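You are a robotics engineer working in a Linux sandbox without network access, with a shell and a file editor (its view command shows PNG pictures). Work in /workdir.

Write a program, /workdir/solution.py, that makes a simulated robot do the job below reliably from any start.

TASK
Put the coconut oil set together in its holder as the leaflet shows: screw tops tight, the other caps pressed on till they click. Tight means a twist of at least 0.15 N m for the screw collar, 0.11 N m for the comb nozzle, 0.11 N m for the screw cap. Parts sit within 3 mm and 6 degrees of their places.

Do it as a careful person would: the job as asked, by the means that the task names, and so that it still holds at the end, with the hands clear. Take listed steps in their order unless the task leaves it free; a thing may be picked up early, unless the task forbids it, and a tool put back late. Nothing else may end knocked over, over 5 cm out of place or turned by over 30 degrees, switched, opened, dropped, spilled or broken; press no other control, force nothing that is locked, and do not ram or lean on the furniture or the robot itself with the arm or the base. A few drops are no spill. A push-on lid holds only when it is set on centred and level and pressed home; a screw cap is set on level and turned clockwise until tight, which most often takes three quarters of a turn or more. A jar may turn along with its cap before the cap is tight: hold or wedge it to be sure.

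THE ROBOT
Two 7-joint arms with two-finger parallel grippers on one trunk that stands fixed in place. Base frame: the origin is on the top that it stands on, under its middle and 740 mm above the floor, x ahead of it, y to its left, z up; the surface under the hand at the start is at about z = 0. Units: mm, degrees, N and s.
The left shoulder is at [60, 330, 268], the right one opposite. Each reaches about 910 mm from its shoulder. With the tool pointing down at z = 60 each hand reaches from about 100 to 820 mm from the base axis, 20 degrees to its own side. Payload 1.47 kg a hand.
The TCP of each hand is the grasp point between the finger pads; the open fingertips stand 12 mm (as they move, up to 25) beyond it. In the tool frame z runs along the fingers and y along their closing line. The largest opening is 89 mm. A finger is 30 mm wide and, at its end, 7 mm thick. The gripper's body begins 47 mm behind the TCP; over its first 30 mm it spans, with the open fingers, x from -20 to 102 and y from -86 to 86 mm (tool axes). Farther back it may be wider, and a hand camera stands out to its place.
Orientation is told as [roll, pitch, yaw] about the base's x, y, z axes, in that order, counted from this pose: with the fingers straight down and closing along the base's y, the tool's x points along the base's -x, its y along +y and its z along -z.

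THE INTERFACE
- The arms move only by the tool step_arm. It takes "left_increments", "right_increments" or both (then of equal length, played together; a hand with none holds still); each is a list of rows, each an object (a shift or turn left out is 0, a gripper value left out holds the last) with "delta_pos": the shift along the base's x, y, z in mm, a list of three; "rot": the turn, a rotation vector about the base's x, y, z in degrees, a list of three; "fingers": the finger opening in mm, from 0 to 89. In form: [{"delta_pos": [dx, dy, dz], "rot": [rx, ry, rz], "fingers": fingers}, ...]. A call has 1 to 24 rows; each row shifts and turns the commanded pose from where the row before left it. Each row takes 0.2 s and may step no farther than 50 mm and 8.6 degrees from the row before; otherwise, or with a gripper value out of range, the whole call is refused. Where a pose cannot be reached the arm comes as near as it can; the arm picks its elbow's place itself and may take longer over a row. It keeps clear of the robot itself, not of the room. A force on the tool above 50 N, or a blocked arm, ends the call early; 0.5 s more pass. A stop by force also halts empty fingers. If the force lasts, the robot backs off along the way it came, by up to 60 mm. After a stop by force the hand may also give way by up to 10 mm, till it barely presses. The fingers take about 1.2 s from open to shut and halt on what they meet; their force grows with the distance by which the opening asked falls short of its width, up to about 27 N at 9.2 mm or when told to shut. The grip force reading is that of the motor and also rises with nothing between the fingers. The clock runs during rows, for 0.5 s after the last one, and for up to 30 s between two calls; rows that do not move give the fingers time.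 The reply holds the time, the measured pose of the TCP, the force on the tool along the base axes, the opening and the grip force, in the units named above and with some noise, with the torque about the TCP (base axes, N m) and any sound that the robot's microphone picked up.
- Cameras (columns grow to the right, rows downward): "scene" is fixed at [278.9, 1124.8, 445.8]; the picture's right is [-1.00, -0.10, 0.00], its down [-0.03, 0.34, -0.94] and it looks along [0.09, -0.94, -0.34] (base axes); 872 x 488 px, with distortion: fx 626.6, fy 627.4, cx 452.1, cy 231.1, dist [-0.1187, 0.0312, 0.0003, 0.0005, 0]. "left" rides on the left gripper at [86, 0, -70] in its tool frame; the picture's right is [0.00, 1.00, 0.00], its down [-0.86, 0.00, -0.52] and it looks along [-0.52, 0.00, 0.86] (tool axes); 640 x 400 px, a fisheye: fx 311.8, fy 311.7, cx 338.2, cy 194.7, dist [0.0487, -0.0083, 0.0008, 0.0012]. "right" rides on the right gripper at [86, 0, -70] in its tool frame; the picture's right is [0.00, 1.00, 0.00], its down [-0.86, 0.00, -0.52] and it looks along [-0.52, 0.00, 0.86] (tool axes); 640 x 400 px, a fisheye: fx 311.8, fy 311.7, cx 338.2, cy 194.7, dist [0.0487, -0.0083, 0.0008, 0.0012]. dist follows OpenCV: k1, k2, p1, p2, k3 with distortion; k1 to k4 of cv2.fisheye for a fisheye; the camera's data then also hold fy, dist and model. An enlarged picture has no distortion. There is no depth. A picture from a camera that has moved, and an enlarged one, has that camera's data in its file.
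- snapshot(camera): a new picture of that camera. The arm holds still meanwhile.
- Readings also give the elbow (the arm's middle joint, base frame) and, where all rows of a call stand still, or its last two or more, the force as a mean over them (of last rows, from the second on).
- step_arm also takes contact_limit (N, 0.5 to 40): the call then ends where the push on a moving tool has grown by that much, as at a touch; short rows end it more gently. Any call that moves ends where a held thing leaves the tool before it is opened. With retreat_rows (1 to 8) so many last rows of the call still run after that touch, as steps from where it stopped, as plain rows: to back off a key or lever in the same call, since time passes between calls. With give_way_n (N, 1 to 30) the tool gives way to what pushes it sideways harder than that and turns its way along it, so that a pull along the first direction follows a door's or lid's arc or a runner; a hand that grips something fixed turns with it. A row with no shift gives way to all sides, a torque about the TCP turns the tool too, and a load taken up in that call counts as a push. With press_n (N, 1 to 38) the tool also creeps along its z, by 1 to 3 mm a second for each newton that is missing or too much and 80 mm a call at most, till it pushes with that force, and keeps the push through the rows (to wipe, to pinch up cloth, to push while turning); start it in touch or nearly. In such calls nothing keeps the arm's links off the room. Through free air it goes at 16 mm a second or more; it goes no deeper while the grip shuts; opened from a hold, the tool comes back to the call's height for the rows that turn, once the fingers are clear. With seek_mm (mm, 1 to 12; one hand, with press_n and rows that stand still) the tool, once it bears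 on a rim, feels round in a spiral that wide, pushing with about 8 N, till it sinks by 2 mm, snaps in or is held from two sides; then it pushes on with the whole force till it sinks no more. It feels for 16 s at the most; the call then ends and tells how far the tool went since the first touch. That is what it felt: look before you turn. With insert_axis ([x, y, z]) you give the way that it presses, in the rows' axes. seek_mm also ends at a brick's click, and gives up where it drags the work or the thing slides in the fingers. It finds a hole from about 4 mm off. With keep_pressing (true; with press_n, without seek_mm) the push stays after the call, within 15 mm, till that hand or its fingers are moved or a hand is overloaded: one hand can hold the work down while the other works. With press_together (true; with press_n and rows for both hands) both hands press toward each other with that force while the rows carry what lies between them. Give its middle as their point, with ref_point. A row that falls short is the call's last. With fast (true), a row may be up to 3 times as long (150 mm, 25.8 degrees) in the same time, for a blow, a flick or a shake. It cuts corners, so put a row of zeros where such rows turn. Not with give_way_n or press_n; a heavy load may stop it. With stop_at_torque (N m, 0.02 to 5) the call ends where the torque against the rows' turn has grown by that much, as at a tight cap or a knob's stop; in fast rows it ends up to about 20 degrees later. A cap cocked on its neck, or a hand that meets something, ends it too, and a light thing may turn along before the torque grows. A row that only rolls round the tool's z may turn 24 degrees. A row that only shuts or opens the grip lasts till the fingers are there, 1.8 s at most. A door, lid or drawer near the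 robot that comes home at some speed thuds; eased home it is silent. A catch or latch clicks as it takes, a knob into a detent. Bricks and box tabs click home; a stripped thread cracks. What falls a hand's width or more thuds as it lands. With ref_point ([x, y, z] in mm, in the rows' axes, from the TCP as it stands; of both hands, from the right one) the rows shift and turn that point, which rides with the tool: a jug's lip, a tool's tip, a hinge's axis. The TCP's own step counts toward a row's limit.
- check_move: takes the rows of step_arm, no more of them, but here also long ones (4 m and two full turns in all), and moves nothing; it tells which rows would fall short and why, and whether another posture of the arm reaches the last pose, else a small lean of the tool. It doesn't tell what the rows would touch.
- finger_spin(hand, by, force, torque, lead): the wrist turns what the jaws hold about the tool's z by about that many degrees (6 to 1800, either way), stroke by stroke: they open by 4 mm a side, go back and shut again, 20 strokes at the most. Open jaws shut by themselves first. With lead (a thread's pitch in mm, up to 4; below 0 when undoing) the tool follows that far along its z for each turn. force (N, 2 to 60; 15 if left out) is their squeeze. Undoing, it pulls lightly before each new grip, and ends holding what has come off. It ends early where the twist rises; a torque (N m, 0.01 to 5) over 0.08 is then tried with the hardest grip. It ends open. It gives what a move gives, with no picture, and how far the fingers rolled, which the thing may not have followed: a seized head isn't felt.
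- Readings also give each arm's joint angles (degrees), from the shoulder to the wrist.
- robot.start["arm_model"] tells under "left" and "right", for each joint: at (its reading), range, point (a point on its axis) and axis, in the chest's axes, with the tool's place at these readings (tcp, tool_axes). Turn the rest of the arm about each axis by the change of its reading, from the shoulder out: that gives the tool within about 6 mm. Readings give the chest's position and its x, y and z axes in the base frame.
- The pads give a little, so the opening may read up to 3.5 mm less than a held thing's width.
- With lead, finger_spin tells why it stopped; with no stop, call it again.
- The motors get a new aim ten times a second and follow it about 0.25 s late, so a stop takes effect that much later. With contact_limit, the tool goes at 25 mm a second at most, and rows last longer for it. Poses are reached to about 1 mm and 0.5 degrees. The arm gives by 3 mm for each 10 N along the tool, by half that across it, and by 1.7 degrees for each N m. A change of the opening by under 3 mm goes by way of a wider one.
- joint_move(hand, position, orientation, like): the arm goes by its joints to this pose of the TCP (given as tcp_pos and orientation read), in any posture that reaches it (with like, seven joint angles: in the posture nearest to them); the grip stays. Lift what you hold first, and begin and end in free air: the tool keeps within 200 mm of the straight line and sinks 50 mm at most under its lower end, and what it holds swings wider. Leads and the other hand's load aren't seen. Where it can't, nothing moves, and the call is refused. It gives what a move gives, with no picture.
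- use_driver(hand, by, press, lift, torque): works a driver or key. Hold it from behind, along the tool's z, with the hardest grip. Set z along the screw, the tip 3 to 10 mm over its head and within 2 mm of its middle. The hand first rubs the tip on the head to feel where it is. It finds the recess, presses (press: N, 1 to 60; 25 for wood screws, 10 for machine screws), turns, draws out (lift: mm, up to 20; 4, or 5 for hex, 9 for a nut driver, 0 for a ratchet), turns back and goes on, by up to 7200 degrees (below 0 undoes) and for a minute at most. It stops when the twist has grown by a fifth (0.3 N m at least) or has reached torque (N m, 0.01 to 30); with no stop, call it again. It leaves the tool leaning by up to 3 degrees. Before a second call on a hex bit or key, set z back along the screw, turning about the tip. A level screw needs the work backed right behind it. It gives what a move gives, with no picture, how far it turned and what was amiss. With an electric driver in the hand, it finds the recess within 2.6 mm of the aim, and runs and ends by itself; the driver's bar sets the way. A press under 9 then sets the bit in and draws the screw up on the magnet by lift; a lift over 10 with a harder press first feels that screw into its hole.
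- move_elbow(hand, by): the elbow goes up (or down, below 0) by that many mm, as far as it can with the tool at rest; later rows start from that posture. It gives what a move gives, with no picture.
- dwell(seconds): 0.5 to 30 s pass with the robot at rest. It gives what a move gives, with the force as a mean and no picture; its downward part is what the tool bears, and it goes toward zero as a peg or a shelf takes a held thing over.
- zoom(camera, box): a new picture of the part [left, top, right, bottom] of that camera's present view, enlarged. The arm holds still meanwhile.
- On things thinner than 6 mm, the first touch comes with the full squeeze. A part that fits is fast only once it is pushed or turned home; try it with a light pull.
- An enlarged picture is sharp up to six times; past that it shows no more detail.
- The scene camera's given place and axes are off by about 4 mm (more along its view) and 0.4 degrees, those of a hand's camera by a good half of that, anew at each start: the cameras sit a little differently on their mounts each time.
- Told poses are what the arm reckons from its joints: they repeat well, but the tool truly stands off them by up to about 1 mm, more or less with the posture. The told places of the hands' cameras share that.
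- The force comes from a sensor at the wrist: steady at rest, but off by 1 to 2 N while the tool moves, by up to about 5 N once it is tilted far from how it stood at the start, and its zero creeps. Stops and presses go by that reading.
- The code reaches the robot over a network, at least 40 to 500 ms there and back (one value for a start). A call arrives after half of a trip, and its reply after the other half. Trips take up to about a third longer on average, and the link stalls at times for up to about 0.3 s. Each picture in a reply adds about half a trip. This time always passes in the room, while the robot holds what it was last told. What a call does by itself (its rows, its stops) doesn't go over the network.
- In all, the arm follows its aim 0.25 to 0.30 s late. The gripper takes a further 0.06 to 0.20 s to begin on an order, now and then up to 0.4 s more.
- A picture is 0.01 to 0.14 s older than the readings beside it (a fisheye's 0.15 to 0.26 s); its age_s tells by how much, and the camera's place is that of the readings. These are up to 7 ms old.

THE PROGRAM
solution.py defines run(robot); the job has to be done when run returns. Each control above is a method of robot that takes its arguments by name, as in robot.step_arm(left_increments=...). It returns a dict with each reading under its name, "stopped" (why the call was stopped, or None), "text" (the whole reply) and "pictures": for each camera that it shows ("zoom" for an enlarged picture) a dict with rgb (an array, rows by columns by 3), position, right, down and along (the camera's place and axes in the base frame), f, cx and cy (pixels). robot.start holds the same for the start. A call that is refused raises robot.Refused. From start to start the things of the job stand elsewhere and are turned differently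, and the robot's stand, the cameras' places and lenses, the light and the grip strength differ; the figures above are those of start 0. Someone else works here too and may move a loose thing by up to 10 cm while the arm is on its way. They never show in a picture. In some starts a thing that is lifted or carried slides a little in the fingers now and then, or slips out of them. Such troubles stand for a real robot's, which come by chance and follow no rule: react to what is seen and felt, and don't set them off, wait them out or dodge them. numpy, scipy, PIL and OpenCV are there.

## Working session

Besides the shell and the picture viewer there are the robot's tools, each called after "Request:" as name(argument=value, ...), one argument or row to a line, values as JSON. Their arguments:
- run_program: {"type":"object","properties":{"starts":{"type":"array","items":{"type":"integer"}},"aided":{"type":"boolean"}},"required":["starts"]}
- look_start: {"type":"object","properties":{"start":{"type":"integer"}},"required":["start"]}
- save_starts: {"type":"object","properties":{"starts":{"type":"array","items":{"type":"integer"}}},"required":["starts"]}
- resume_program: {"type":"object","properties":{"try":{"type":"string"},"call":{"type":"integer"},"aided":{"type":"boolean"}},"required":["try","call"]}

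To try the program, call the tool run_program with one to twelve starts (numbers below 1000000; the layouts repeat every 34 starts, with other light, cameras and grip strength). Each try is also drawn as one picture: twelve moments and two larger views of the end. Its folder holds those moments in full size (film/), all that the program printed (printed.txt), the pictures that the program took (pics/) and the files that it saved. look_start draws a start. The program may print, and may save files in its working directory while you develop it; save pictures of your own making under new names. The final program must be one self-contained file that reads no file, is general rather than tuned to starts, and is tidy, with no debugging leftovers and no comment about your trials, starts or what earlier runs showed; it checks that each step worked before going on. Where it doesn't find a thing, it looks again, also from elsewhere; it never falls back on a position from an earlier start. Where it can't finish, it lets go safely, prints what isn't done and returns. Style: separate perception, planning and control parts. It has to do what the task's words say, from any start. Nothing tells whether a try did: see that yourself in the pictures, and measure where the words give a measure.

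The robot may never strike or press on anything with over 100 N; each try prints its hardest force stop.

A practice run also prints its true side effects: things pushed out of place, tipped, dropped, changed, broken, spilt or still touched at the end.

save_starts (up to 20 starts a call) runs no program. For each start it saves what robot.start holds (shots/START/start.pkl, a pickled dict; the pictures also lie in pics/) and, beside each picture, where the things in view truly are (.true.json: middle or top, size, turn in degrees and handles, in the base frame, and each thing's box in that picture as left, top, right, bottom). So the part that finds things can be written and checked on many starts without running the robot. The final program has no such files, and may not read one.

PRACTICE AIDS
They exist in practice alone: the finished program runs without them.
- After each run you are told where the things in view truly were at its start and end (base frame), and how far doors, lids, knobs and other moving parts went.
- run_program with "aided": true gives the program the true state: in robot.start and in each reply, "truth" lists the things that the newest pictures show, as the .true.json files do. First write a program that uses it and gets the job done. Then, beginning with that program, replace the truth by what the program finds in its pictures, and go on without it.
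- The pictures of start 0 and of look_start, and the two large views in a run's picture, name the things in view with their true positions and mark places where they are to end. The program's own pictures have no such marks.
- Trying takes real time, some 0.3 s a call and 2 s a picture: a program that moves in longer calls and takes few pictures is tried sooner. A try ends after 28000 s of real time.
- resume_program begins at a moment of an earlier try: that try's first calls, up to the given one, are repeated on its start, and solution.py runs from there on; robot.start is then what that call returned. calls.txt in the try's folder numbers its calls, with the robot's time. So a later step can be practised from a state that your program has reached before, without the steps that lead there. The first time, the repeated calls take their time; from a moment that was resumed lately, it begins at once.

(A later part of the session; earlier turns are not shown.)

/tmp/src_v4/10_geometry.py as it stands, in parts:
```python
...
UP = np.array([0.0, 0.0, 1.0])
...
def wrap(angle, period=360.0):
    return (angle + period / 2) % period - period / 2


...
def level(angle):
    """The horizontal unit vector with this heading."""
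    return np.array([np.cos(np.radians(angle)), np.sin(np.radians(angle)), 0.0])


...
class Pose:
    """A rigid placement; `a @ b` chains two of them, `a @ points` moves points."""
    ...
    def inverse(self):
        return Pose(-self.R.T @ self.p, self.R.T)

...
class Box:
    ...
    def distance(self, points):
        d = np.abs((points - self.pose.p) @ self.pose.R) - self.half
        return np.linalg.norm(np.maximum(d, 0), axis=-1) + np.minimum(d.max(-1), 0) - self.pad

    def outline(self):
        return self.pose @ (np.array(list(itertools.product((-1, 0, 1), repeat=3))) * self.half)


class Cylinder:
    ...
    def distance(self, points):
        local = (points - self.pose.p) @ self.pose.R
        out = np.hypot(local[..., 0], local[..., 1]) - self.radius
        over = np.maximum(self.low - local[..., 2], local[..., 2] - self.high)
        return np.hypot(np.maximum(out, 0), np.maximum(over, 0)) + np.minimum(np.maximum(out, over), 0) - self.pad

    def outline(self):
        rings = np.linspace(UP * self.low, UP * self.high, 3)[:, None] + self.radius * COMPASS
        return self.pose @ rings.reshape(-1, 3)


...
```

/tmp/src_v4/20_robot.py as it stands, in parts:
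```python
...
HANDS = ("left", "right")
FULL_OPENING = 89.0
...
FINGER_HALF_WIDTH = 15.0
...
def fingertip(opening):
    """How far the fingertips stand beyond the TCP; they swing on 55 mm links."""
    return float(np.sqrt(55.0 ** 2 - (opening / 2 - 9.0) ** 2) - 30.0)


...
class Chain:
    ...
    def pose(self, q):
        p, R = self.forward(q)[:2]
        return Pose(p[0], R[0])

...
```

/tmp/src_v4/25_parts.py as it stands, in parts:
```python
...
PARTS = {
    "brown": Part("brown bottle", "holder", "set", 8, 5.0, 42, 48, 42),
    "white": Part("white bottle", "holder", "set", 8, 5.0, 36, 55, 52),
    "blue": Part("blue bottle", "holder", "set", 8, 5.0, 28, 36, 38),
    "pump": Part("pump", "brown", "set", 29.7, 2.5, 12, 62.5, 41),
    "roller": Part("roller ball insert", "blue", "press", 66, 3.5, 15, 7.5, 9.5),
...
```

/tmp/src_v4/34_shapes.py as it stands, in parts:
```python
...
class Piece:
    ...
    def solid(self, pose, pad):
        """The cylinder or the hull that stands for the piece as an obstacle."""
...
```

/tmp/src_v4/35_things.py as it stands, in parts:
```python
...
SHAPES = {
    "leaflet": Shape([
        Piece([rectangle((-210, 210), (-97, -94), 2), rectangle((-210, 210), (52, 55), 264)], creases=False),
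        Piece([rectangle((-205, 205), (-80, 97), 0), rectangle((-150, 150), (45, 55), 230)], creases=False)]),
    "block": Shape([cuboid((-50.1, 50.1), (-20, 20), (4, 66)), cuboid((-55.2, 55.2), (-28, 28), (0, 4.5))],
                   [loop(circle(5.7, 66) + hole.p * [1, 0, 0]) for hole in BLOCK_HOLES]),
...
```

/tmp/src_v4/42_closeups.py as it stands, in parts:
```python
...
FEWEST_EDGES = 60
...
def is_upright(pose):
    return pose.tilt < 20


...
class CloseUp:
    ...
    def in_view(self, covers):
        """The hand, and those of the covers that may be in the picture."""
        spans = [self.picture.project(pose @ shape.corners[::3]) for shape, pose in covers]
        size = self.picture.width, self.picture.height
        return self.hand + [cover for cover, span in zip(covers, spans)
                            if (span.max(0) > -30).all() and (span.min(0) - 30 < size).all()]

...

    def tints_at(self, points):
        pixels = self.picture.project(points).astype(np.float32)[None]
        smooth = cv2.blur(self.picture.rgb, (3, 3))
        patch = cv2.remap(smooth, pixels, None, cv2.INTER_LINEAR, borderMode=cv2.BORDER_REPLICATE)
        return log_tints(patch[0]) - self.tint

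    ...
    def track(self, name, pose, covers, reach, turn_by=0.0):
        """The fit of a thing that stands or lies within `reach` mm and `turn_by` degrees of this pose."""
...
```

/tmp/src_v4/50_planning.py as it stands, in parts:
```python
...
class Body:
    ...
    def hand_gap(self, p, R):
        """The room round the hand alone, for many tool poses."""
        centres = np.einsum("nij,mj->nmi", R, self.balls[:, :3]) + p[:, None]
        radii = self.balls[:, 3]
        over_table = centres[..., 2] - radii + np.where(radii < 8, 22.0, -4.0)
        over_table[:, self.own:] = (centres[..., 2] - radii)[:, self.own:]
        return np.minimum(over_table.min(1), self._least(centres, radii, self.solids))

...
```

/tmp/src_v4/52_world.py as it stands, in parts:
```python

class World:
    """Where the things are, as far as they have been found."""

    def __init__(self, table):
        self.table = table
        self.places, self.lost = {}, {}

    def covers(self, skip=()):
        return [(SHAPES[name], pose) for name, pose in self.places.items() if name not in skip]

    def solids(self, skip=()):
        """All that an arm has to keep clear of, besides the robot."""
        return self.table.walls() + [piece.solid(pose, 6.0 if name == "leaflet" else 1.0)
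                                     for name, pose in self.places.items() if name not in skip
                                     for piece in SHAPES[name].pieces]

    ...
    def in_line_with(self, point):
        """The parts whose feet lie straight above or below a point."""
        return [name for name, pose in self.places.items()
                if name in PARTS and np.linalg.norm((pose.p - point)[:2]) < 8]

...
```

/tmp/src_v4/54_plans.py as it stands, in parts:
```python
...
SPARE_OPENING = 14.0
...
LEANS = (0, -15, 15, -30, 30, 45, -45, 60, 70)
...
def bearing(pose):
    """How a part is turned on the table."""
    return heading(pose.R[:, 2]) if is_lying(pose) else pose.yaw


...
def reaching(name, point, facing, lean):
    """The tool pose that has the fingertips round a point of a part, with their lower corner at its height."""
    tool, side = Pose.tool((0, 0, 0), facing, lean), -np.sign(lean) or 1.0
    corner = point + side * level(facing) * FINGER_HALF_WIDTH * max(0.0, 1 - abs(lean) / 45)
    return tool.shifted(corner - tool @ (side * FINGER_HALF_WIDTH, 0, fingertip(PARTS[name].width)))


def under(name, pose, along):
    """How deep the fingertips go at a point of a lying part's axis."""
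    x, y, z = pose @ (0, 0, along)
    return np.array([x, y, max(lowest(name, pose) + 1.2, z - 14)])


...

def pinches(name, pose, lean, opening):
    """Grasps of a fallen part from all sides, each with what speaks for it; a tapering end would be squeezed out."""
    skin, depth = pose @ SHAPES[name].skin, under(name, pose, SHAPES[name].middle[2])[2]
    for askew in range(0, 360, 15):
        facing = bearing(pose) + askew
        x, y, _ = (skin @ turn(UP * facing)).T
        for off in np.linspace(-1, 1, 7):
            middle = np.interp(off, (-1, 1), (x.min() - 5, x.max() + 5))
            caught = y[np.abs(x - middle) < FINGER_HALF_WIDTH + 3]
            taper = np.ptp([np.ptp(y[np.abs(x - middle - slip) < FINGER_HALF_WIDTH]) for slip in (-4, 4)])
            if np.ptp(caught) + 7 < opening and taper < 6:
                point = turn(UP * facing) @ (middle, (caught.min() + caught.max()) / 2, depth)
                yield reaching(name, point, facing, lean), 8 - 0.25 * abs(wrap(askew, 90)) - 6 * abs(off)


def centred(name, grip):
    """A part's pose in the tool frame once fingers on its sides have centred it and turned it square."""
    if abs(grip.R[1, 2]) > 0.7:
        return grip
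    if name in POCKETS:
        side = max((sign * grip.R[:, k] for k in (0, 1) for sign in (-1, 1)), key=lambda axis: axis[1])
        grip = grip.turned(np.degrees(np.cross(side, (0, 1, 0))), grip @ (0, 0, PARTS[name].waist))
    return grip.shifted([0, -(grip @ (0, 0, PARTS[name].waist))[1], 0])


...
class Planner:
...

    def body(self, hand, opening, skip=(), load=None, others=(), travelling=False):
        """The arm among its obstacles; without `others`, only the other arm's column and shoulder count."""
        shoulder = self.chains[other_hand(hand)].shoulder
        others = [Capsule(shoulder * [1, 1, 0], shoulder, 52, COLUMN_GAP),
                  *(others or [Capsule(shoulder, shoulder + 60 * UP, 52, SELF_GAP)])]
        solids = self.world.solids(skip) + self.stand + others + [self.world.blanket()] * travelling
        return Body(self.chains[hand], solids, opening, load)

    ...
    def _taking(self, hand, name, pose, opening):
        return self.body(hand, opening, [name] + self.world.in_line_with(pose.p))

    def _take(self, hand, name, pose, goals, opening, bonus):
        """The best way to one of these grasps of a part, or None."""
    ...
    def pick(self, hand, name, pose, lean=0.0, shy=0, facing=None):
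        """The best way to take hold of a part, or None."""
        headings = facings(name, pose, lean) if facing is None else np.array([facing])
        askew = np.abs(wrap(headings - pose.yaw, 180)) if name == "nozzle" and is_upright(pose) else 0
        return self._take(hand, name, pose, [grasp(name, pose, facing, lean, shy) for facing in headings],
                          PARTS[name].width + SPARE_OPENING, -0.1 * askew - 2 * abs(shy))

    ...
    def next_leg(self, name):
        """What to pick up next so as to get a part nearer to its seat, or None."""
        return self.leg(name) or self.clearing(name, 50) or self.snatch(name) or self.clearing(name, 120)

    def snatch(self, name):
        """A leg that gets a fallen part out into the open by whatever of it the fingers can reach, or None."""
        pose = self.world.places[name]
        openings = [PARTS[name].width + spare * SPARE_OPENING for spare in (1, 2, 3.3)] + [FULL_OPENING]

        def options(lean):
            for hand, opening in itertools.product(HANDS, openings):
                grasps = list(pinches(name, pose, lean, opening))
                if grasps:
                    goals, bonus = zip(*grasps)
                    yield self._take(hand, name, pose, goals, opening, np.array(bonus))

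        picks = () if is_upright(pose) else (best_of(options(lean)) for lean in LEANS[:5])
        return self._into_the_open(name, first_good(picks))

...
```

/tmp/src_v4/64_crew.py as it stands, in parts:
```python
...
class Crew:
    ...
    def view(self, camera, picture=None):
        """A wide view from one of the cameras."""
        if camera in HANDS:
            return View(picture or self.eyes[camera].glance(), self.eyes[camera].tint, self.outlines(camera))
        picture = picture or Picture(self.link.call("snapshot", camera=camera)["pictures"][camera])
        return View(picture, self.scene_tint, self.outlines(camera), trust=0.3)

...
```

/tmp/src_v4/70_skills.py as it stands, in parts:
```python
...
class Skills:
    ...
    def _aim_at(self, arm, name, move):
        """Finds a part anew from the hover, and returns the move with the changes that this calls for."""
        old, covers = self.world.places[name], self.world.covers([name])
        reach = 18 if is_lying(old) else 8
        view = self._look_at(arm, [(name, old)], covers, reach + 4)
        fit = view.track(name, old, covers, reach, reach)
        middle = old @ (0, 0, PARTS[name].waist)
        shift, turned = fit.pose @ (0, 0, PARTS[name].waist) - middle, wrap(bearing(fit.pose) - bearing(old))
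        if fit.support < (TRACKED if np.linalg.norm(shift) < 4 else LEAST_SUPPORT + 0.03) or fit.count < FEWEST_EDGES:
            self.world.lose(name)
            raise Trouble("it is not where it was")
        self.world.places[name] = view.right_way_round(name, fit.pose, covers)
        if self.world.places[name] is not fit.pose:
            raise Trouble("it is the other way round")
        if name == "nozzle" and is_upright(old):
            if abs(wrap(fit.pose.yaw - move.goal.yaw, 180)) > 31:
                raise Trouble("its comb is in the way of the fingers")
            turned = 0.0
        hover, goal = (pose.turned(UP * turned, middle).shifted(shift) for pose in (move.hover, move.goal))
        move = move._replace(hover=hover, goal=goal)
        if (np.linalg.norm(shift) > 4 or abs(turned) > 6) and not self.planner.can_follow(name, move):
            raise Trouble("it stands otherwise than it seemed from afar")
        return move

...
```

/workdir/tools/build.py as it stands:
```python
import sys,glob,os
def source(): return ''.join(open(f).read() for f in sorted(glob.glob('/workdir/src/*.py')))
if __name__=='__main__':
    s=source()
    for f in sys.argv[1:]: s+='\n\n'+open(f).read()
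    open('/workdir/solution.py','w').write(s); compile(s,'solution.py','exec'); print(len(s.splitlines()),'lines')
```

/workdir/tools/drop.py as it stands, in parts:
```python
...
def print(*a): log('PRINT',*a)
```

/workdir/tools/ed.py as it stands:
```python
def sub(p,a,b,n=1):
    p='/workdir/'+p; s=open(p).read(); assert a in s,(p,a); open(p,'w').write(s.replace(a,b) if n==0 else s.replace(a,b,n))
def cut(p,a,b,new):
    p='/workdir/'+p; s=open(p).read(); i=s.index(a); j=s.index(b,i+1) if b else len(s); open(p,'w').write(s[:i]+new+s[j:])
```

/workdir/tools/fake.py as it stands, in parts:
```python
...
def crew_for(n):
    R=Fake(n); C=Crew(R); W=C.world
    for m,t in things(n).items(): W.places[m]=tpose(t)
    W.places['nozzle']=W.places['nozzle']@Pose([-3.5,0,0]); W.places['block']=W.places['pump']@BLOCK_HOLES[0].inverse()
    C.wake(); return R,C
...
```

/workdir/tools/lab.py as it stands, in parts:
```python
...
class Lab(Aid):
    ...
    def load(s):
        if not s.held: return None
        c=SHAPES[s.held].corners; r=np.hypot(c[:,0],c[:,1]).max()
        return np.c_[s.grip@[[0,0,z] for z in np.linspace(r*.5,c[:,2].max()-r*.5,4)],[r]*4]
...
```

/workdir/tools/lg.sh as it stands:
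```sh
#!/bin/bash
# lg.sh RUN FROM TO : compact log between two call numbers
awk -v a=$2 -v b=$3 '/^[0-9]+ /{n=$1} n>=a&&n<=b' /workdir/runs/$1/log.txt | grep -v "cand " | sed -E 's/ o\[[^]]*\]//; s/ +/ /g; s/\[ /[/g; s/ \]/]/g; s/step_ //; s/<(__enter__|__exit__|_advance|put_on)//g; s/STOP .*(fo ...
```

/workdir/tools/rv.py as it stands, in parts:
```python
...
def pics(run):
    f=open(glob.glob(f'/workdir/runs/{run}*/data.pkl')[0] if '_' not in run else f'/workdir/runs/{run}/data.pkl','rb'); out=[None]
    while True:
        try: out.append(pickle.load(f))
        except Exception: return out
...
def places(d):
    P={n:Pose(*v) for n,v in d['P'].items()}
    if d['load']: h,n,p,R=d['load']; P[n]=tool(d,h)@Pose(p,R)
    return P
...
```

```bash
cd /workdir; W=150 tools/lg.sh 047_start103 634 830 | grep -v "joint \|snaps\|_fallen<\|_standing<" | grep -A1 -B1 "True\|_aim_at" | head -50; rm -f view/a.png; python3 tools/build.py >/dev/null;  S=0.6 C=3 python3 tools/rv.py 047_start109 105 106:tip,leaflet 107 111:tip,leaflet 116:tip,leaflet 120
```

```text
657 0s zoom r look<_close_up<_examine pic373
 bears roller identify<_examine<search True sup 0.68/208 col 0.67 tilt 90 at[168.1 26.5 7.4] true[-3.9 -10.5 10.4]
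658 1363s l fingers<take p[-203.1 644. 378.3] F[-0.3 0. -0.2] Mz -0.04 w 88.8
664 1380s l line<_hovering p[172.3 35.5 47.1] F[0. 0. -0.1] Mz -0.04 w 88.8
665 0s zoom l look<_look_at<_aim_at pic374
 fit roller track<_aim_at<_grip sup 0.00/0 d[-0. 0. 0.] r[-0. 0. 0.] true[0.9 -11.1 10.4]
666 1383s l _hovering<take p[172.2 35.6 148.2] F[-0.2 0.3 -0.4] Mz -0.03 w 88.8
--
745 0s zoom r look<_close_up<_examine pic440
 bears roller identify<_examine<search True sup 0.72/209 col 0.77 tilt 90 at[169. 27.6 7.4] true[-3. -9.4 10.4]
746 1572s l fingers<take p[610.2 329.4 250.1] F[-0.1 0. -0.2] Mz -0.06 w 88.8
749 1581s l line<_hovering p[162.5 44.9 47.] F[-0.2 0. 0.] Mz -0.04 w 88.8
750 0s zoom l look<_look_at<_aim_at pic441
 fit roller track<_aim_at<_grip sup 0.00/0 d[0. 0. 0.] r[-0. 0. 0.] true[3.8 -9.1 10.4]
751 1584s l _hovering<take p[163.1 44.8 148.7] F[-0.1 0.1 0.2] Mz -0.06 w 88.8
--
817 0s zoom r look<_close_up<_examine pic495
 bears roller identify<_examine<search True sup 0.59/210 col 0.61 tilt 90 at[166.1 28.4 7.4] true[-5.9 -8.6 10.4]
818 1754s l fingers<take p[330.3 329.8 329.6] F[-0.1 0.1 -0.1] Mz -0.05 w 88.8
821 1766s l line<_hovering p[160. 46. 46.9] F[0. 0.5 0.2] Mz -0.06 w 88.8
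822 0s zoom l look<_look_at<_aim_at pic496
 fit roller track<_aim_at<_grip sup 0.00/0 d[0. 0. 0.] r[-0. -0. 0.] true[1.2 -10.4 10.4]
823 1769s l _hovering<take p[160.1 46.1 148.6] F[0. 0.3 -0.3] Mz -0.06 w 88.8
```

View /workdir/view/a.png

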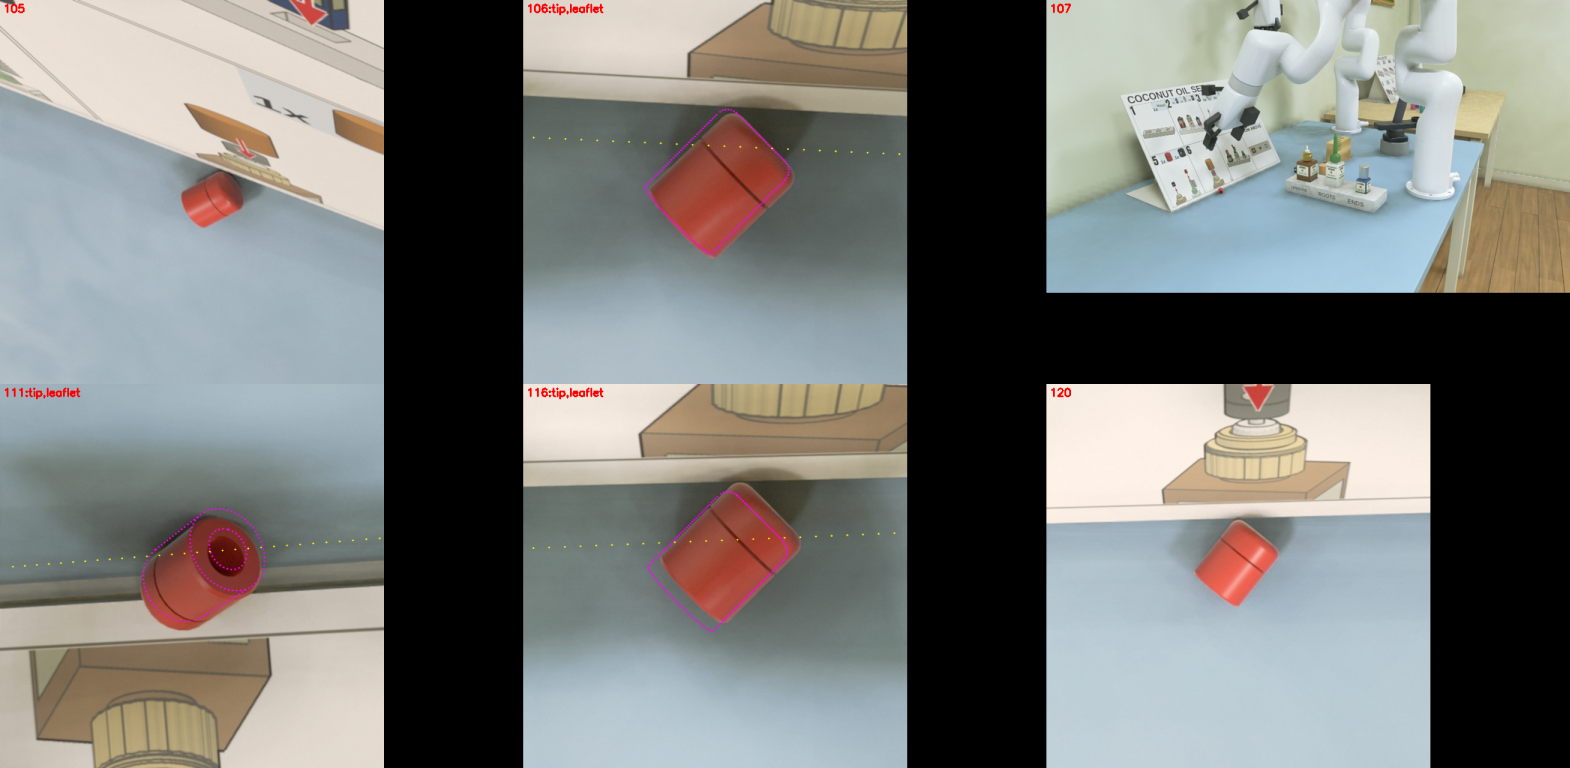

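```bash
cd /workdir; grep -h "fit leaflet" runs/04[017]_*/log.txt runs/039_*/log.txt | sed 's/.*sup/sup/' | cut -c1-100 | head -40; grep -n "leaflet" -B1 -A8 src/35_things.py | sed -n 1,60p; rm -f view/a.png; S=0.6 C=3 python3 tools/rv.py 047_start103 373:block 374:roller,block 441:roller,block
```

```text
sup 0.55/517 d[ 2.8  3.6 -0. ] r[ 0.   0.  -1.3]
sup 0.46/509 d[-0.9 -3.4 -0. ] r[0.  0.  2.1]
sup 0.59/501 d[ 3.3 -3.3  0. ] r[0.  0.  2.2]
sup 0.49/478 d[10.4 -3.3  0. ] r[0.  0.  0.5]
sup 0.45/516 d[13.4 -8.4  0. ] r[0.  0.  0.5]
sup 0.48/499 d[8.4 2.8 0. ] r[0.  0.  1.1]
sup 0.61/516 d[ 1.8 -2.   0. ] r[0.  0.  0.8]
sup 0.34/531 d[-3.8 -6.1  0. ] r[0.  0.  0.3]
sup 0.47/470 d[-0.4  4.   0. ] r[ 0.   0.  -0.4]
sup 0.47/478 d[-2.1 -7.1  0. ] r[0.  0.  1.5]
sup 0.54/509 d[0.8 1.3 0. ] r[ 0.   0.  -1.7]
sup 0.50/519 d[ 2.7 -3.2  0. ] r[0.  0.  0.4]
sup 0.53/490 d[10.5  5.7  0. ] r[ 0.   0.  -2.7]
sup 0.52/481 d[ 5.5 -6.3  0. ] r[ 0.   0.  -1.2]
sup 0.45/463 d[8.4 2.9 0. ] r[0.  0.  1.2]
sup 0.44/468 d[ 2.1 -0.4  0. ] r[ 0.   0.  -2.6]
sup 0.50/475 d[2.  0.4 0. ] r[0.  0.  0.7]
sup 0.58/507 d[5.6 1.  0. ] r[ 0.   0.  -0.9]
sup 0.38/528 d[-1.7  5.5  0. ] r[ 0.   0.  -0.1]
sup 0.37/498 d[-1.3  1.9  0. ] r[ 0.   0.  -1.6]
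sup 0.34/524 d[12.9  1.7  0. ] r[0.  0.  0.9]
sup 0.57/485 d[ 4.3 -3.1  0. ] r[ 0.   0.  -0.6]
sup 0.64/489 d[-0.2  3.8  0. ] r[0.  0.  1.7]
sup 0.55/516 d[ 8.1 -3.5  0. ] r[ 0.   0.  -1.6]
sup 0.59/502 d[6.9 4.1 0. ] r[0.  0.  0.1]
sup 0.45/551 d[-0.1 -1.2  0. ] r[ 0.   0.  -0.7]
sup 0.61/510 d[ 2.8 -4.2  0. ] r[0.  0.  0.1]
sup 0.38/478 d[-3.   9.2  0. ] r[ 0.   0.  -0.1]
sup 0.41/483 d[ 5.1 -0.5  0. ] r[ 0.   0.  -1.5]
sup 0.39/518 d[9.2 4.  0. ] r[0.  0.  1.1]
sup 0.54/497 d[ 6.3 -2.8  0. ] r[0.  0.  0.2]
sup 0.37/494 d[ 0.1 -2.7  0. ] r[ 0.   0.  -1.5]
sup 0.65/446 d[ 3.8 -0.1  0. ] r[0.  0.  0.8]
sup 0.56/485 d[ 7.6 -5.   0. ] r[0. 0. 2.]
sup 0.37/473 d[ 7.2  4.3 -0. ] r[0.  0.  1.2]
sup 0.34/531 d[-3.8 -6.1  0. ] r[0.  0.  0.3]
62-SHAPES = {
63:    "leaflet": Shape([
64-        Piece([rectangle((-210, 210), (-97, -94), 2), rectangle((-210, 210), (52, 55), 264)], creases=False),
65-        Piece([rectangle((-205, 205), (-80, 97), 0), rectangle((-150, 150), (45, 55), 230)], creases=False)]),
66-    "block": Shape([cuboid((-50.1, 50.1), (-20, 20), (4, 66)), cuboid((-55.2, 55.2), (-28, 28), (0, 4.5))],
67-                   [loop(circle(5.7, 66) + hole.p * [1, 0, 0]) for hole in BLOCK_HOLES]),
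68-    "holder": Shape([cuboid((-125, 125), (-40, 40), (0, 32))],
69-                    [loop(rectangle((x - w / 2, x + w / 2), (-w / 2, w / 2), 32)) for x, w in POCKETS.values()]),
70-    "brown": bottle_shape(42, 74, 9.35, 7.15, (17, 36.8)),
71-    "white": bottle_shape(36, 84, 9.35, 7.15, (14.5, 46.8)),
```

View /workdir/view/a.png

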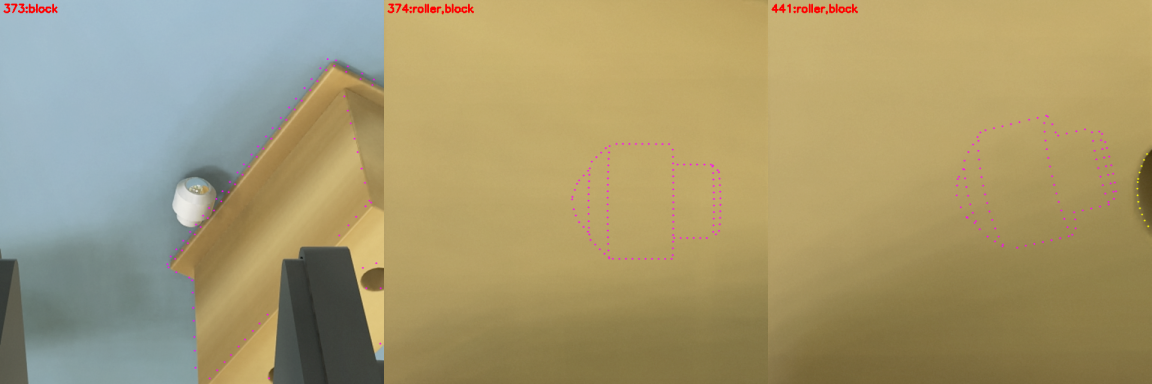

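```bash
cd /workdir; grep -h "track<_aim_at" runs/04[017]_*/log.txt runs/03[679]_*/log.txt | sed 's/ *fit \([a-z]*\) .*sup \([0-9.]*\)\/\([0-9]*\).*/\3 \1 \2/' | sort -n | head -40 | tr '\n' ';'; echo; cat > /tmp/t2.py <<'E'
import sys; sys.path.insert(0,'/workdir/tools')
from rv import *
from fake import crew_for
for run in ['047_start109','047_start111','047_start116','047_start120','047_start122','040_start62','040_start63','040_start64','040_start65','040_start66','040_start81','040_start93','040_start95']:
    f=open(f'/workdir/runs/{run}/data.pkl','rb')
    while True:
        d=pickle.load(f)
        if 'leaflet' in d.get('P',{}) and 'leaflet' in d['T']: break
    P=Pose(*d['P']['leaflet']); t=d['T']['leaflet']; print(run,(P.p-t['centre'])[:2]@P.R[:2,:2],round(wrap(P.yaw-t['yaw'],90),1))
E
python3 /tmp/t2.py
```

```text
0 roller 0.00;0 roller 0.00;0 roller 0.00;0 roller 0.00;0 roller 0.00;0 roller 0.00;0 roller 0.00;0 roller 0.00;0 roller 0.00;0 roller 0.00;0 roller 0.00;11 roller 0.62;63 roller 0.02;128 pump 0.66;128 pump 0.69;129 pump 0.65;129 pump 0.66;129 pump 0.70;130 pump 0.57;130 pump 0.59;130 pump 0.62;130 pump 0.65;130 pump 0.65;130 pump 0.68;130 pump 0.69;130 pump 0.69;130 pump 0.69;130 pump 0.69;130 pump 0.70;130 pump 0.73;130 pump 0.73;131 pump 0.58;131 pump 0.62;131 pump 0.64;131 pump 0.65;131 pump 0.66;131 pump 0.67;131 pump 0.67;131 pump 0.68;131 pump 0.69;
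047_start109 [ 0.77 -4.15] 0.4
047_start111 [-1.83  0.42] -1.1
047_start116 [0.2  1.86] 0.4
047_start120 [0.95 3.86] 0.1
047_start122 [-2.42 -1.52] -1.2
040_start62 [-2.51  1.45] -0.3
040_start63 [-1.4  -4.44] -0.9
040_start64 [-0.67  0.93] 0.2
040_start65 [7.37 1.08] -0.5
040_start66 [ 4.47 -1.95] -1.0
040_start81 [2.27 1.1 ] -0.2
040_start93 [-2.61  0.41] 0.6
040_start95 [ 5.58 -1.86] 0.5
```

```bash
cd /workdir; python3 - <<'E'
import sys; sys.path.insert(0,'/workdir/tools')
from ed import *
sub('src/42_closeups.py','''    def tints_at(self, points):
''','''    def is_hidden(self, name, pose, covers):
        return len(SHAPES[name].outline(pose, self.picture, self.in_view(covers), 300)[0]) < FEWEST_EDGES + 20

    def tints_at(self, points):
''')
sub('src/70_skills.py','''        fit = view.track(name, old, covers, reach, reach)
        middle''','''        if view.is_hidden(name, old, covers):
            return move
        fit = view.track(name, old, covers, reach, reach)
        middle''')
sub('src/70_skills.py','"""Finds a part anew from the hover, and returns the move with the changes that this calls for."""','"""Finds a part anew if it can be seen from the hover, and returns the move with the changes this calls for."""')
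E
python3 tools/build.py; awk 'length>120' src/*.py; cat tools/lying.py; cat > /tmp/t3.py <<'E'
import sys; sys.path.insert(0,'/workdir/tools')
from rv import *
from fake import crew_for
D=pics('047_start109'); R,C=crew_for(109%34); W=C.world
for k in (106,111,116):
  for sh in (0,4,7,10):
    W.places=places(D[k]); W.places['leaflet']=W.places['leaflet']@Pose((0,sh,0)); pose=W.places['tip']
    inside=min(pc.solid(W.places['leaflet'],0).distance(pose@SHAPES['tip'].skin).min() for pc in SHAPES['leaflet'].pieces)
    L=C.planner.next_leg('tip')
    if L:
        shut=C.planner._taking(L.pick.hand,'tip',pose,13).hand_gap(L.pick.goal.p[None],L.pick.goal.R[None])[0]
    print(k,sh,round(inside,1),L and (L.name,round(L.score,1),round(L.pick.goal.lean),L.pick.opening,(L.pick.goal.inverse()@pose@SHAPES['tip'].middle).round(1),round(shut,1)))
E
python3 /tmp/t3.py
```

```text
2807 lines
"""offline: every part lying / inverted at random spots (rolled against things if NEAR) -> legs"""
from feas import *
rng=np.random.default_rng(int(sys.argv[1])); NEAR=os.environ.get('NEAR')
for s in map(int,sys.argv[2:]):
    W,P=setup(s); out=[]; t0=time.time()
    for n in PARTS:
        if n not in W.places: W.places[n]=W.seat(n); continue
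        a,b=W.places[n].p,W.seat(n).p
        sol=[pc.solid(p,0) for m,p in W.places.items() if m!=n for pc in SHAPES[m].pieces]
        for _ in range(3000):
            spot=a+(b-a)*rng.uniform()+np.r_[rng.normal(0,60 if NEAR else 30,2),0]; spot[2]=0
            att=attitudes(n,resting_tilts(n)); att+=[turn([0,180,0])]*3*(180 in resting_tilts(n))
            pose=resting(n,spot,turn(UP*rng.uniform(0,360))@att[rng.integers(len(att))])
            e=SHAPES[n].edges[::3]; pts=pose@np.linspace(e[:,0],e[:,1],5).reshape(-1,3)
            d=min(min(so.distance(pts).min() for so in sol),min(so.distance(pts).min()+5 for so in P.stand))
            if d>0 and (not NEAR or d<2): break
        W.places[n]=pose; o=n[:3]+('^' if is_inverted(pose) else '')+':'
        for k in range(7):
            L=P.leg(n) or P.clearing(n,50)
            if not L: L=P.snatch(n); o+='S'*bool(L)
            L=L or P.clearing(n,120)
            if not L:
                pose=W.places[n]; mid=pose@SHAPES[n].middle
                D={m:min(pc.solid(p,0).distance(mid) for pc in SHAPES[m].pieces) for m,p in W.places.items() if m!=n}; D['stand']=min(so.distance(mid) for so in P.stand)
                o+='FAIL['+','.join(f'{m[:4]}{D[m]:.0f}' for m in sorted(D,key=D.get)[:2])+']'; break
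            o+=(L.name[:3] if L.name!=n else '')+f'{round(L.pick.goal.lean)}'
            if L.spot is None: break
            grip=centred(L.name,L.pick.goal.inverse()@W.places[L.name]); m=P.set_down(L.pick.hand,L.name,grip,[L.spot,*P.free_spots(L.pick.goal.p,L.pick.hand)[:5]])
            if not m: o+='NOPUT'; break
            q=m.goal@grip; h=lowest(L.name,q); o+=f'({h:.0f})>' if h>1.5 else '>'
            W.places[L.name]=q.shifted(-UP*h)
        else: o+='LOOP'
        out+=[o]*('FAIL' in o or 'LOOP' in o or 'NOPUT' in o or bool(os.environ.get('V'))); W.places[n]=W.seat(n)
    print(s,*out,f'{time.time()-t0:.0f}s',flush=True)
106 0 -1.3 ('tip', np.float64(-2.6), 30, 89.0, array([ 0.8,  0.4, 28. ]), np.float64(-4.1))
106 4 0.0 ('tip', np.float64(0.9), 30, 89.0, array([ 0.8,  0.4, 28. ]), np.float64(-0.6))
106 7 2.6 ('tip', np.float64(3.4), -30, 89.0, array([-0.8, -0.4, 28. ]), np.float64(2.0))
106 10 5.2 ('tip', np.float64(6.0), -30, 89.0, array([-0.8, -0.4, 28. ]), np.float64(4.6))
111 0 -1.3 ('tip', np.float64(-2.8), -30, 89.0, array([-5. , -0.3, 30.5]), np.float64(-1.4))
111 4 -0.4 ('tip', np.float64(0.6), -30, 89.0, array([-5. , -0.3, 30.5]), np.float64(2.0))
111 7 2.3 ('tip', np.float64(3.2), -30, 89.0, array([-5. , -0.3, 30.5]), np.float64(4.7))
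111 10 4.9 ('tip', np.float64(5.8), -30, 89.0, array([-5. , -0.3, 30.5]), np.float64(7.3))
116 0 -1.3 ('tip', np.float64(-4.0), 30, 89.0, array([ 0.8,  0.4, 28. ]), np.float64(-5.7))
116 4 -1.3 ('tip', np.float64(-0.5), 30, 89.0, array([ 0.8,  0.4, 28. ]), np.float64(-2.2))
116 7 1.1 ('tip', np.float64(2.1), 30, 89.0, array([ 0.8,  0.4, 28. ]), np.float64(0.4))
116 10 3.7 ('tip', np.float64(4.7), -30, 89.0, array([-0.8, -0.4, 28. ]), np.float64(3.0))
```

```bash
cd /workdir; export OMP_NUM_THREADS=1 OPENBLAS_NUM_THREADS=1; sed -n 84,100p src/34_shapes.py; (NEAR=1 python3 tools/lying.py 7 0 1 2 3 5 6 7 8 9 10 > /tmp/ly_a0.txt &  NEAR=1 python3 tools/lying.py 8 11 12 14 16 17 18 19 20 21 22 > /tmp/ly_b0.txt; wait); cat /tmp/ly_a0.txt /tmp/ly_b0.txt
```

```text
    def skin(self):
        """Points all over the surface."""
        return np.linspace(self.edges[:, 0], self.edges[:, 1], 9).reshape(-1, 3)

    def topped(self, other, height):
        """This shape with another one standing on it."""
        return Shape(self.pieces + [Piece(piece.rings + UP * height) for piece in other.pieces], self.lines)

    def hides(self, pose, points, eye, grown):
        """Which points the shape, at this pose and grown by so much, hides from the eye."""
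        back = pose.inverse()
        points, eye = back @ points, back @ eye
        return np.any([piece.hides(points, eye, grown) for piece in self.pieces], 0)

    def outline(self, pose, picture, covers=(), count=300):
0 58s
1 58s
2 tip^:FAIL[stan2,hold176] 63s
3 50s
5 tip^:FAIL[hold7,brow26] 45s
6 hoo:FAIL[leaf17,hold25] 32s
7 38s
8 60s
9 57s
10 71s
11 59s
12 49s
14 45s
16 46s
17 tip^:FAIL[hold8,whit34] 33s
18 40s
19 38s
20 47s
21 59s
22 pum:FAIL[stan18,hold33] 57s
```

```bash
cd /workdir; python3 - <<'E'
import sys; sys.path.insert(0,'/workdir/tools')
from ed import *
cut('src/54_plans.py','def pinches(','def centred(','''def pinches(name, pose, lean, opening):
    """Grasps of a fallen part from all sides, each with what speaks for it; a tapering end would be squeezed out."""
    skin, depth = pose @ SHAPES[name].skin, under(name, pose, SHAPES[name].middle[2])[2]
    pads = np.array([(0, 3), (-4, 3), (4, 3), (0, -1.5)]) + (0, fingertip(PARTS[name].width))
    for askew in range(0, 360, 15):
        facing = bearing(pose) + askew
        ahead = skin @ level(facing)
        for off in np.linspace(-1, 1, 7):
            point = level(facing) * np.interp(off, (-1, 1), (ahead.min() - 5, ahead.max() + 5)) + UP * depth
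            tool = reaching(name, point, facing, lean)
            x, y, z = (tool.inverse() @ skin).T
            caught = [y[(np.abs(x - middle) < FINGER_HALF_WIDTH) & (z < tip)] for middle, tip in pads]
            whole, behind, before, deep = (np.ptp(ys) if len(ys) else -99 for ys in caught)
            if max(whole, behind, before) + 7 < opening and abs(behind - before) < 6 and deep > max(whole - 2, 0):
                yield tool @ Pose((0, caught[0].min() + whole / 2, 0)), 8 - 0.25 * abs(wrap(askew, 90)) - 6 * abs(off)


''')
sub('src/54_plans.py','''            for hand, opening in itertools.product(HANDS, openings):
                grasps = list(pinches(name, pose, lean, opening))
                if grasps:
                    goals, bonus = zip(*grasps)
                    yield self._take(hand, name, pose, goals, opening, np.array(bonus))
''','''            for opening in openings:
                grasps = [(tool, bonus) for tool, bonus in pinches(name, pose, lean, opening)
                          if shut.hand_gap(tool.p[None], tool.R[None]) > 0]
                for hand in HANDS if grasps else ():
                    goals, bonus = zip(*grasps)
                    yield self._take(hand, name, pose, goals, opening, np.array(bonus))
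''')
sub('src/54_plans.py','''        openings = [PARTS[name].width + spare * SPARE_OPENING for spare in (1, 2, 3.3)] + [FULL_OPENING]
''','''        openings = [PARTS[name].width + spare * SPARE_OPENING for spare in (1, 2, 3.3)] + [FULL_OPENING]
        shut = self._taking(HANDS[0], name, pose, PARTS[name].width)
''')
sub('src/54_plans.py','''    def body(self, hand, opening, skip=(), load=None, others=(), travelling=False):''','''    def body(self, hand, opening, skip=(), load=None, others=(), travelling=False, leaflet_gap=LEAFLET_GAP):''')
sub('src/54_plans.py','''        solids = self.world.solids(skip) + self.stand + others''','''        solids = self.world.solids(skip, leaflet_gap) + self.stand + others''')
sub('src/54_plans.py','''        return self.body(hand, opening, [name] + self.world.in_line_with(pose.p))
''','''        """The arm as it goes for a part; one that has rolled up to the leaflet is worth brushing that."""
        gap = LEAFLET_GAP if is_upright(pose) else -2.0
        return self.body(hand, opening, [name] + self.world.in_line_with(pose.p), leaflet_gap=gap)
''')
sub('src/52_world.py','def solids(self, skip=()):','def solids(self, skip=(), leaflet_gap=LEAFLET_GAP):')
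sub('src/52_world.py','piece.solid(pose, 6.0 if name == "leaflet" else 1.0)','piece.solid(pose, leaflet_gap if name == "leaflet" else 1.0)')
sub('src/52_world.py','class World:','LEAFLET_GAP = 6.0\n\n\nclass World:')
E
head -12 src/52_world.py; python3 tools/build.py; awk 'length>120' src/*.py; time python3 /tmp/t3.py
```

```text
LEAFLET_GAP = 6.0


class World:
    """Where the things are, as far as they have been found."""

    def __init__(self, table):
        self.table = table
        self.places, self.lost = {}, {}

2816 lines
106 0 -1.3 ('tip', np.float64(2.1), -15, 89.0, array([-10.6,  -0.4,  26.4]), np.float64(6.4))
106 4 0.0 ('tip', np.float64(5.6), -15, 89.0, array([-10.6,  -0.4,  26.4]), np.float64(9.9))
106 7 2.6 ('tip', np.float64(8.2), -15, 89.0, array([-10.6,  -0.4,  26.4]), np.float64(12.5))
106 10 5.2 ('tip', np.float64(-3.1), 15, 27.0, array([-8.7,  0. , 21.2]), np.float64(2.6))
111 0 -1.3 ('tip', np.float64(1.5), 15, 89.0, array([10.6,  0.3, 26.4]), np.float64(4.8))
111 4 -0.4 ('tip', np.float64(4.5), -15, 89.0, array([-10.6,  -0.3,  26.4]), np.float64(8.2))
111 7 2.3 ('tip', np.float64(7.1), -15, 89.0, array([-10.6,  -0.3,  26.4]), np.float64(10.8))
111 10 4.9 ('tip', np.float64(-3.2), 15, 27.0, array([-8.7,  0. , 21.2]), np.float64(2.7))
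116 0 -1.3 ('tip', np.float64(2.1), -15, 89.0, array([-10.6,  -0.4,  26.4]), np.float64(4.8))
116 4 -1.3 ('tip', np.float64(5.5), -15, 89.0, array([-10.6,  -0.4,  26.4]), np.float64(8.3))
116 7 1.1 ('tip', np.float64(8.1), -15, 89.0, array([-10.6,  -0.4,  26.4]), np.float64(10.9))
116 10 3.7 ('tip', np.float64(10.8), -15, 89.0, array([-10.6,  -0.4,  26.4]), np.float64(13.5))
real	0m59.267s
user	0m58.357s
sys	0m0.237s
```

```bash
cd /workdir; python3 - <<'E'
import sys; sys.path.insert(0,'/workdir/tools')
from ed import *
cut('src/54_plans.py','def pinches(','def centred(','''def pinches(name, pose, lean, opening):
    """Grasps of a fallen part from all sides, each with what speaks for it; a tapering end would be squeezed out."""
    skin, depth = pose @ SHAPES[name].skin, under(name, pose, SHAPES[name].middle[2])[2]
    pads = np.array([(0, 3), (-4, 3), (4, 3), (0, -2)]) + (0, fingertip(PARTS[name].width))
    for askew in range(0, 360, 15):
        facing = bearing(pose) + askew
        ahead = skin @ level(facing)
        for off in np.linspace(-1, 1, 7):
            point = level(facing) * np.interp(off, (-1, 1), (ahead.min() - 5, ahead.max() + 5)) + UP * depth
            tool = reaching(name, point, facing, lean)
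            x, y, z = (tool.inverse() @ skin).T
            caught = [y[(np.abs(x - middle) < FINGER_HALF_WIDTH) & (z < tip)] for middle, tip in pads]
            whole, behind, before, deep = (np.ptp(ys) if len(ys) else -99 for ys in caught)
            if max(whole, behind, before) + 7 < opening and abs(behind - before) < 6 and deep > max(whole - 1.5, 0):
                merit = 10 - 0.25 * abs(wrap(askew, 90)) - 6 * abs(off) - 0.15 * (opening - whole)
                yield tool @ Pose((0, caught[0].min() + whole / 2, 0)), merit


''')
E
python3 tools/build.py; time python3 /tmp/t3.py
```

```text
2817 lines
106 0 -1.3 ('tip', np.float64(-2.9), 15, 27.0, array([10. ,  0.3, 26.2]), np.float64(3.7))
106 4 0.0 ('tip', np.float64(2.3), -30, 27.0, array([-3.1,  0. , 29.4]), np.float64(5.1))
106 7 2.6 ('tip', np.float64(3.8), 15, 27.0, array([-16.5,   0. ,  19.1]), np.float64(5.2))
106 10 5.2 ('tip', np.float64(-3.1), 15, 27.0, array([-8.7,  0. , 21.2]), np.float64(2.6))
111 0 -1.3 ('tip', np.float64(-3.6), 15, 27.0, array([10. ,  0.3, 26.2]), np.float64(3.2))
111 4 -0.4 ('tip', np.float64(2.2), -30, 27.0, array([-3.1, -0. , 29.4]), np.float64(4.9))
111 7 2.3 ('tip', np.float64(3.9), 15, 27.0, array([-16.5,  -0. ,  19.1]), np.float64(5.3))
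111 10 4.9 ('tip', np.float64(-3.2), 15, 27.0, array([-8.7,  0. , 21.2]), np.float64(2.7))
116 0 -1.3 ('tip', np.float64(-3.5), 15, 27.0, array([10. ,  0.3, 26.2]), np.float64(2.7))
116 4 -1.3 ('tip', np.float64(0.0), 15, 27.0, array([10. ,  0.3, 26.2]), np.float64(6.2))
116 7 1.1 ('tip', np.float64(3.0), 30, 27.0, array([ 1.8, -0. , 28.6]), np.float64(5.1))
116 10 3.7 ('tip', np.float64(5.2), 15, 27.0, array([10. ,  0.3, 26.2]), np.float64(11.4))
real	1m10.565s
user	1m9.976s
sys	0m0.188s
```

```bash
cd /workdir; python3 - <<'E'
import sys; sys.path.insert(0,'/workdir/tools')
from ed import *
sub('src/54_plans.py','(4, 3), (0, -2)])','(4, 3), (0, -4.5)])')
sub('src/54_plans.py','deep > max(whole - 1.5, 0)','deep > max(whole - 2.5, 0)')
E
python3 tools/build.py; cat > /tmp/t4.py <<'E'
import sys; sys.path.insert(0,'/workdir/tools')
from rv import *
from fake import crew_for
D=pics('047_start109'); R,C=crew_for(109%34); W=C.world; P=C.planner
for sh in (0,4):
    W.places=places(D[106]); W.places['leaflet']=W.places['leaflet']@Pose((0,sh,0)); pose=W.places['tip']
    for lean in LEANS[:5]:
        g=list(pinches('tip',pose,lean,27)); shut=P._taking('left','tip',pose,13)
        gaps=[shut.hand_gap(t.p[None],t.R[None])[0] for t,b in g]
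        ok=[(t,b,q) for (t,b),q in zip(g,gaps) if q>0]
        m=ok and P._take('left','tip',pose,[o[0] for o in ok],27,np.array([o[1] for o in ok]))
        print(sh,lean,len(g),len(ok),round(max(gaps),1),m and (round(m.score,1),(m.goal.inverse()@pose@SHAPES['tip'].middle).round(1),round(wrap(m.goal.yaw-bearing(pose),180))))
E
python3 /tmp/t4.py
```

```text
2817 lines
0 0 156 3 4.0 (np.float64(-5.0), array([-15.1,  -1.3,  19.7]), 30)
0 -15 121 1 0.8 None
0 15 121 1 0.8 None
0 -30 71 0 -1.1 []
0 30 71 0 -1.1 []
4 0 156 13 7.4 (np.float64(-1.1), array([-14.3,  -0.9,  19.7]), 15)
4 -15 121 9 4.3 (np.float64(-6.2), array([-1.1, -0.4, 23.9]), 45)
4 15 121 11 4.3 (np.float64(1.2), array([-16.5,   0. ,  19.1]), 0)
4 -30 71 3 2.4 None
4 30 71 3 2.4 None
```

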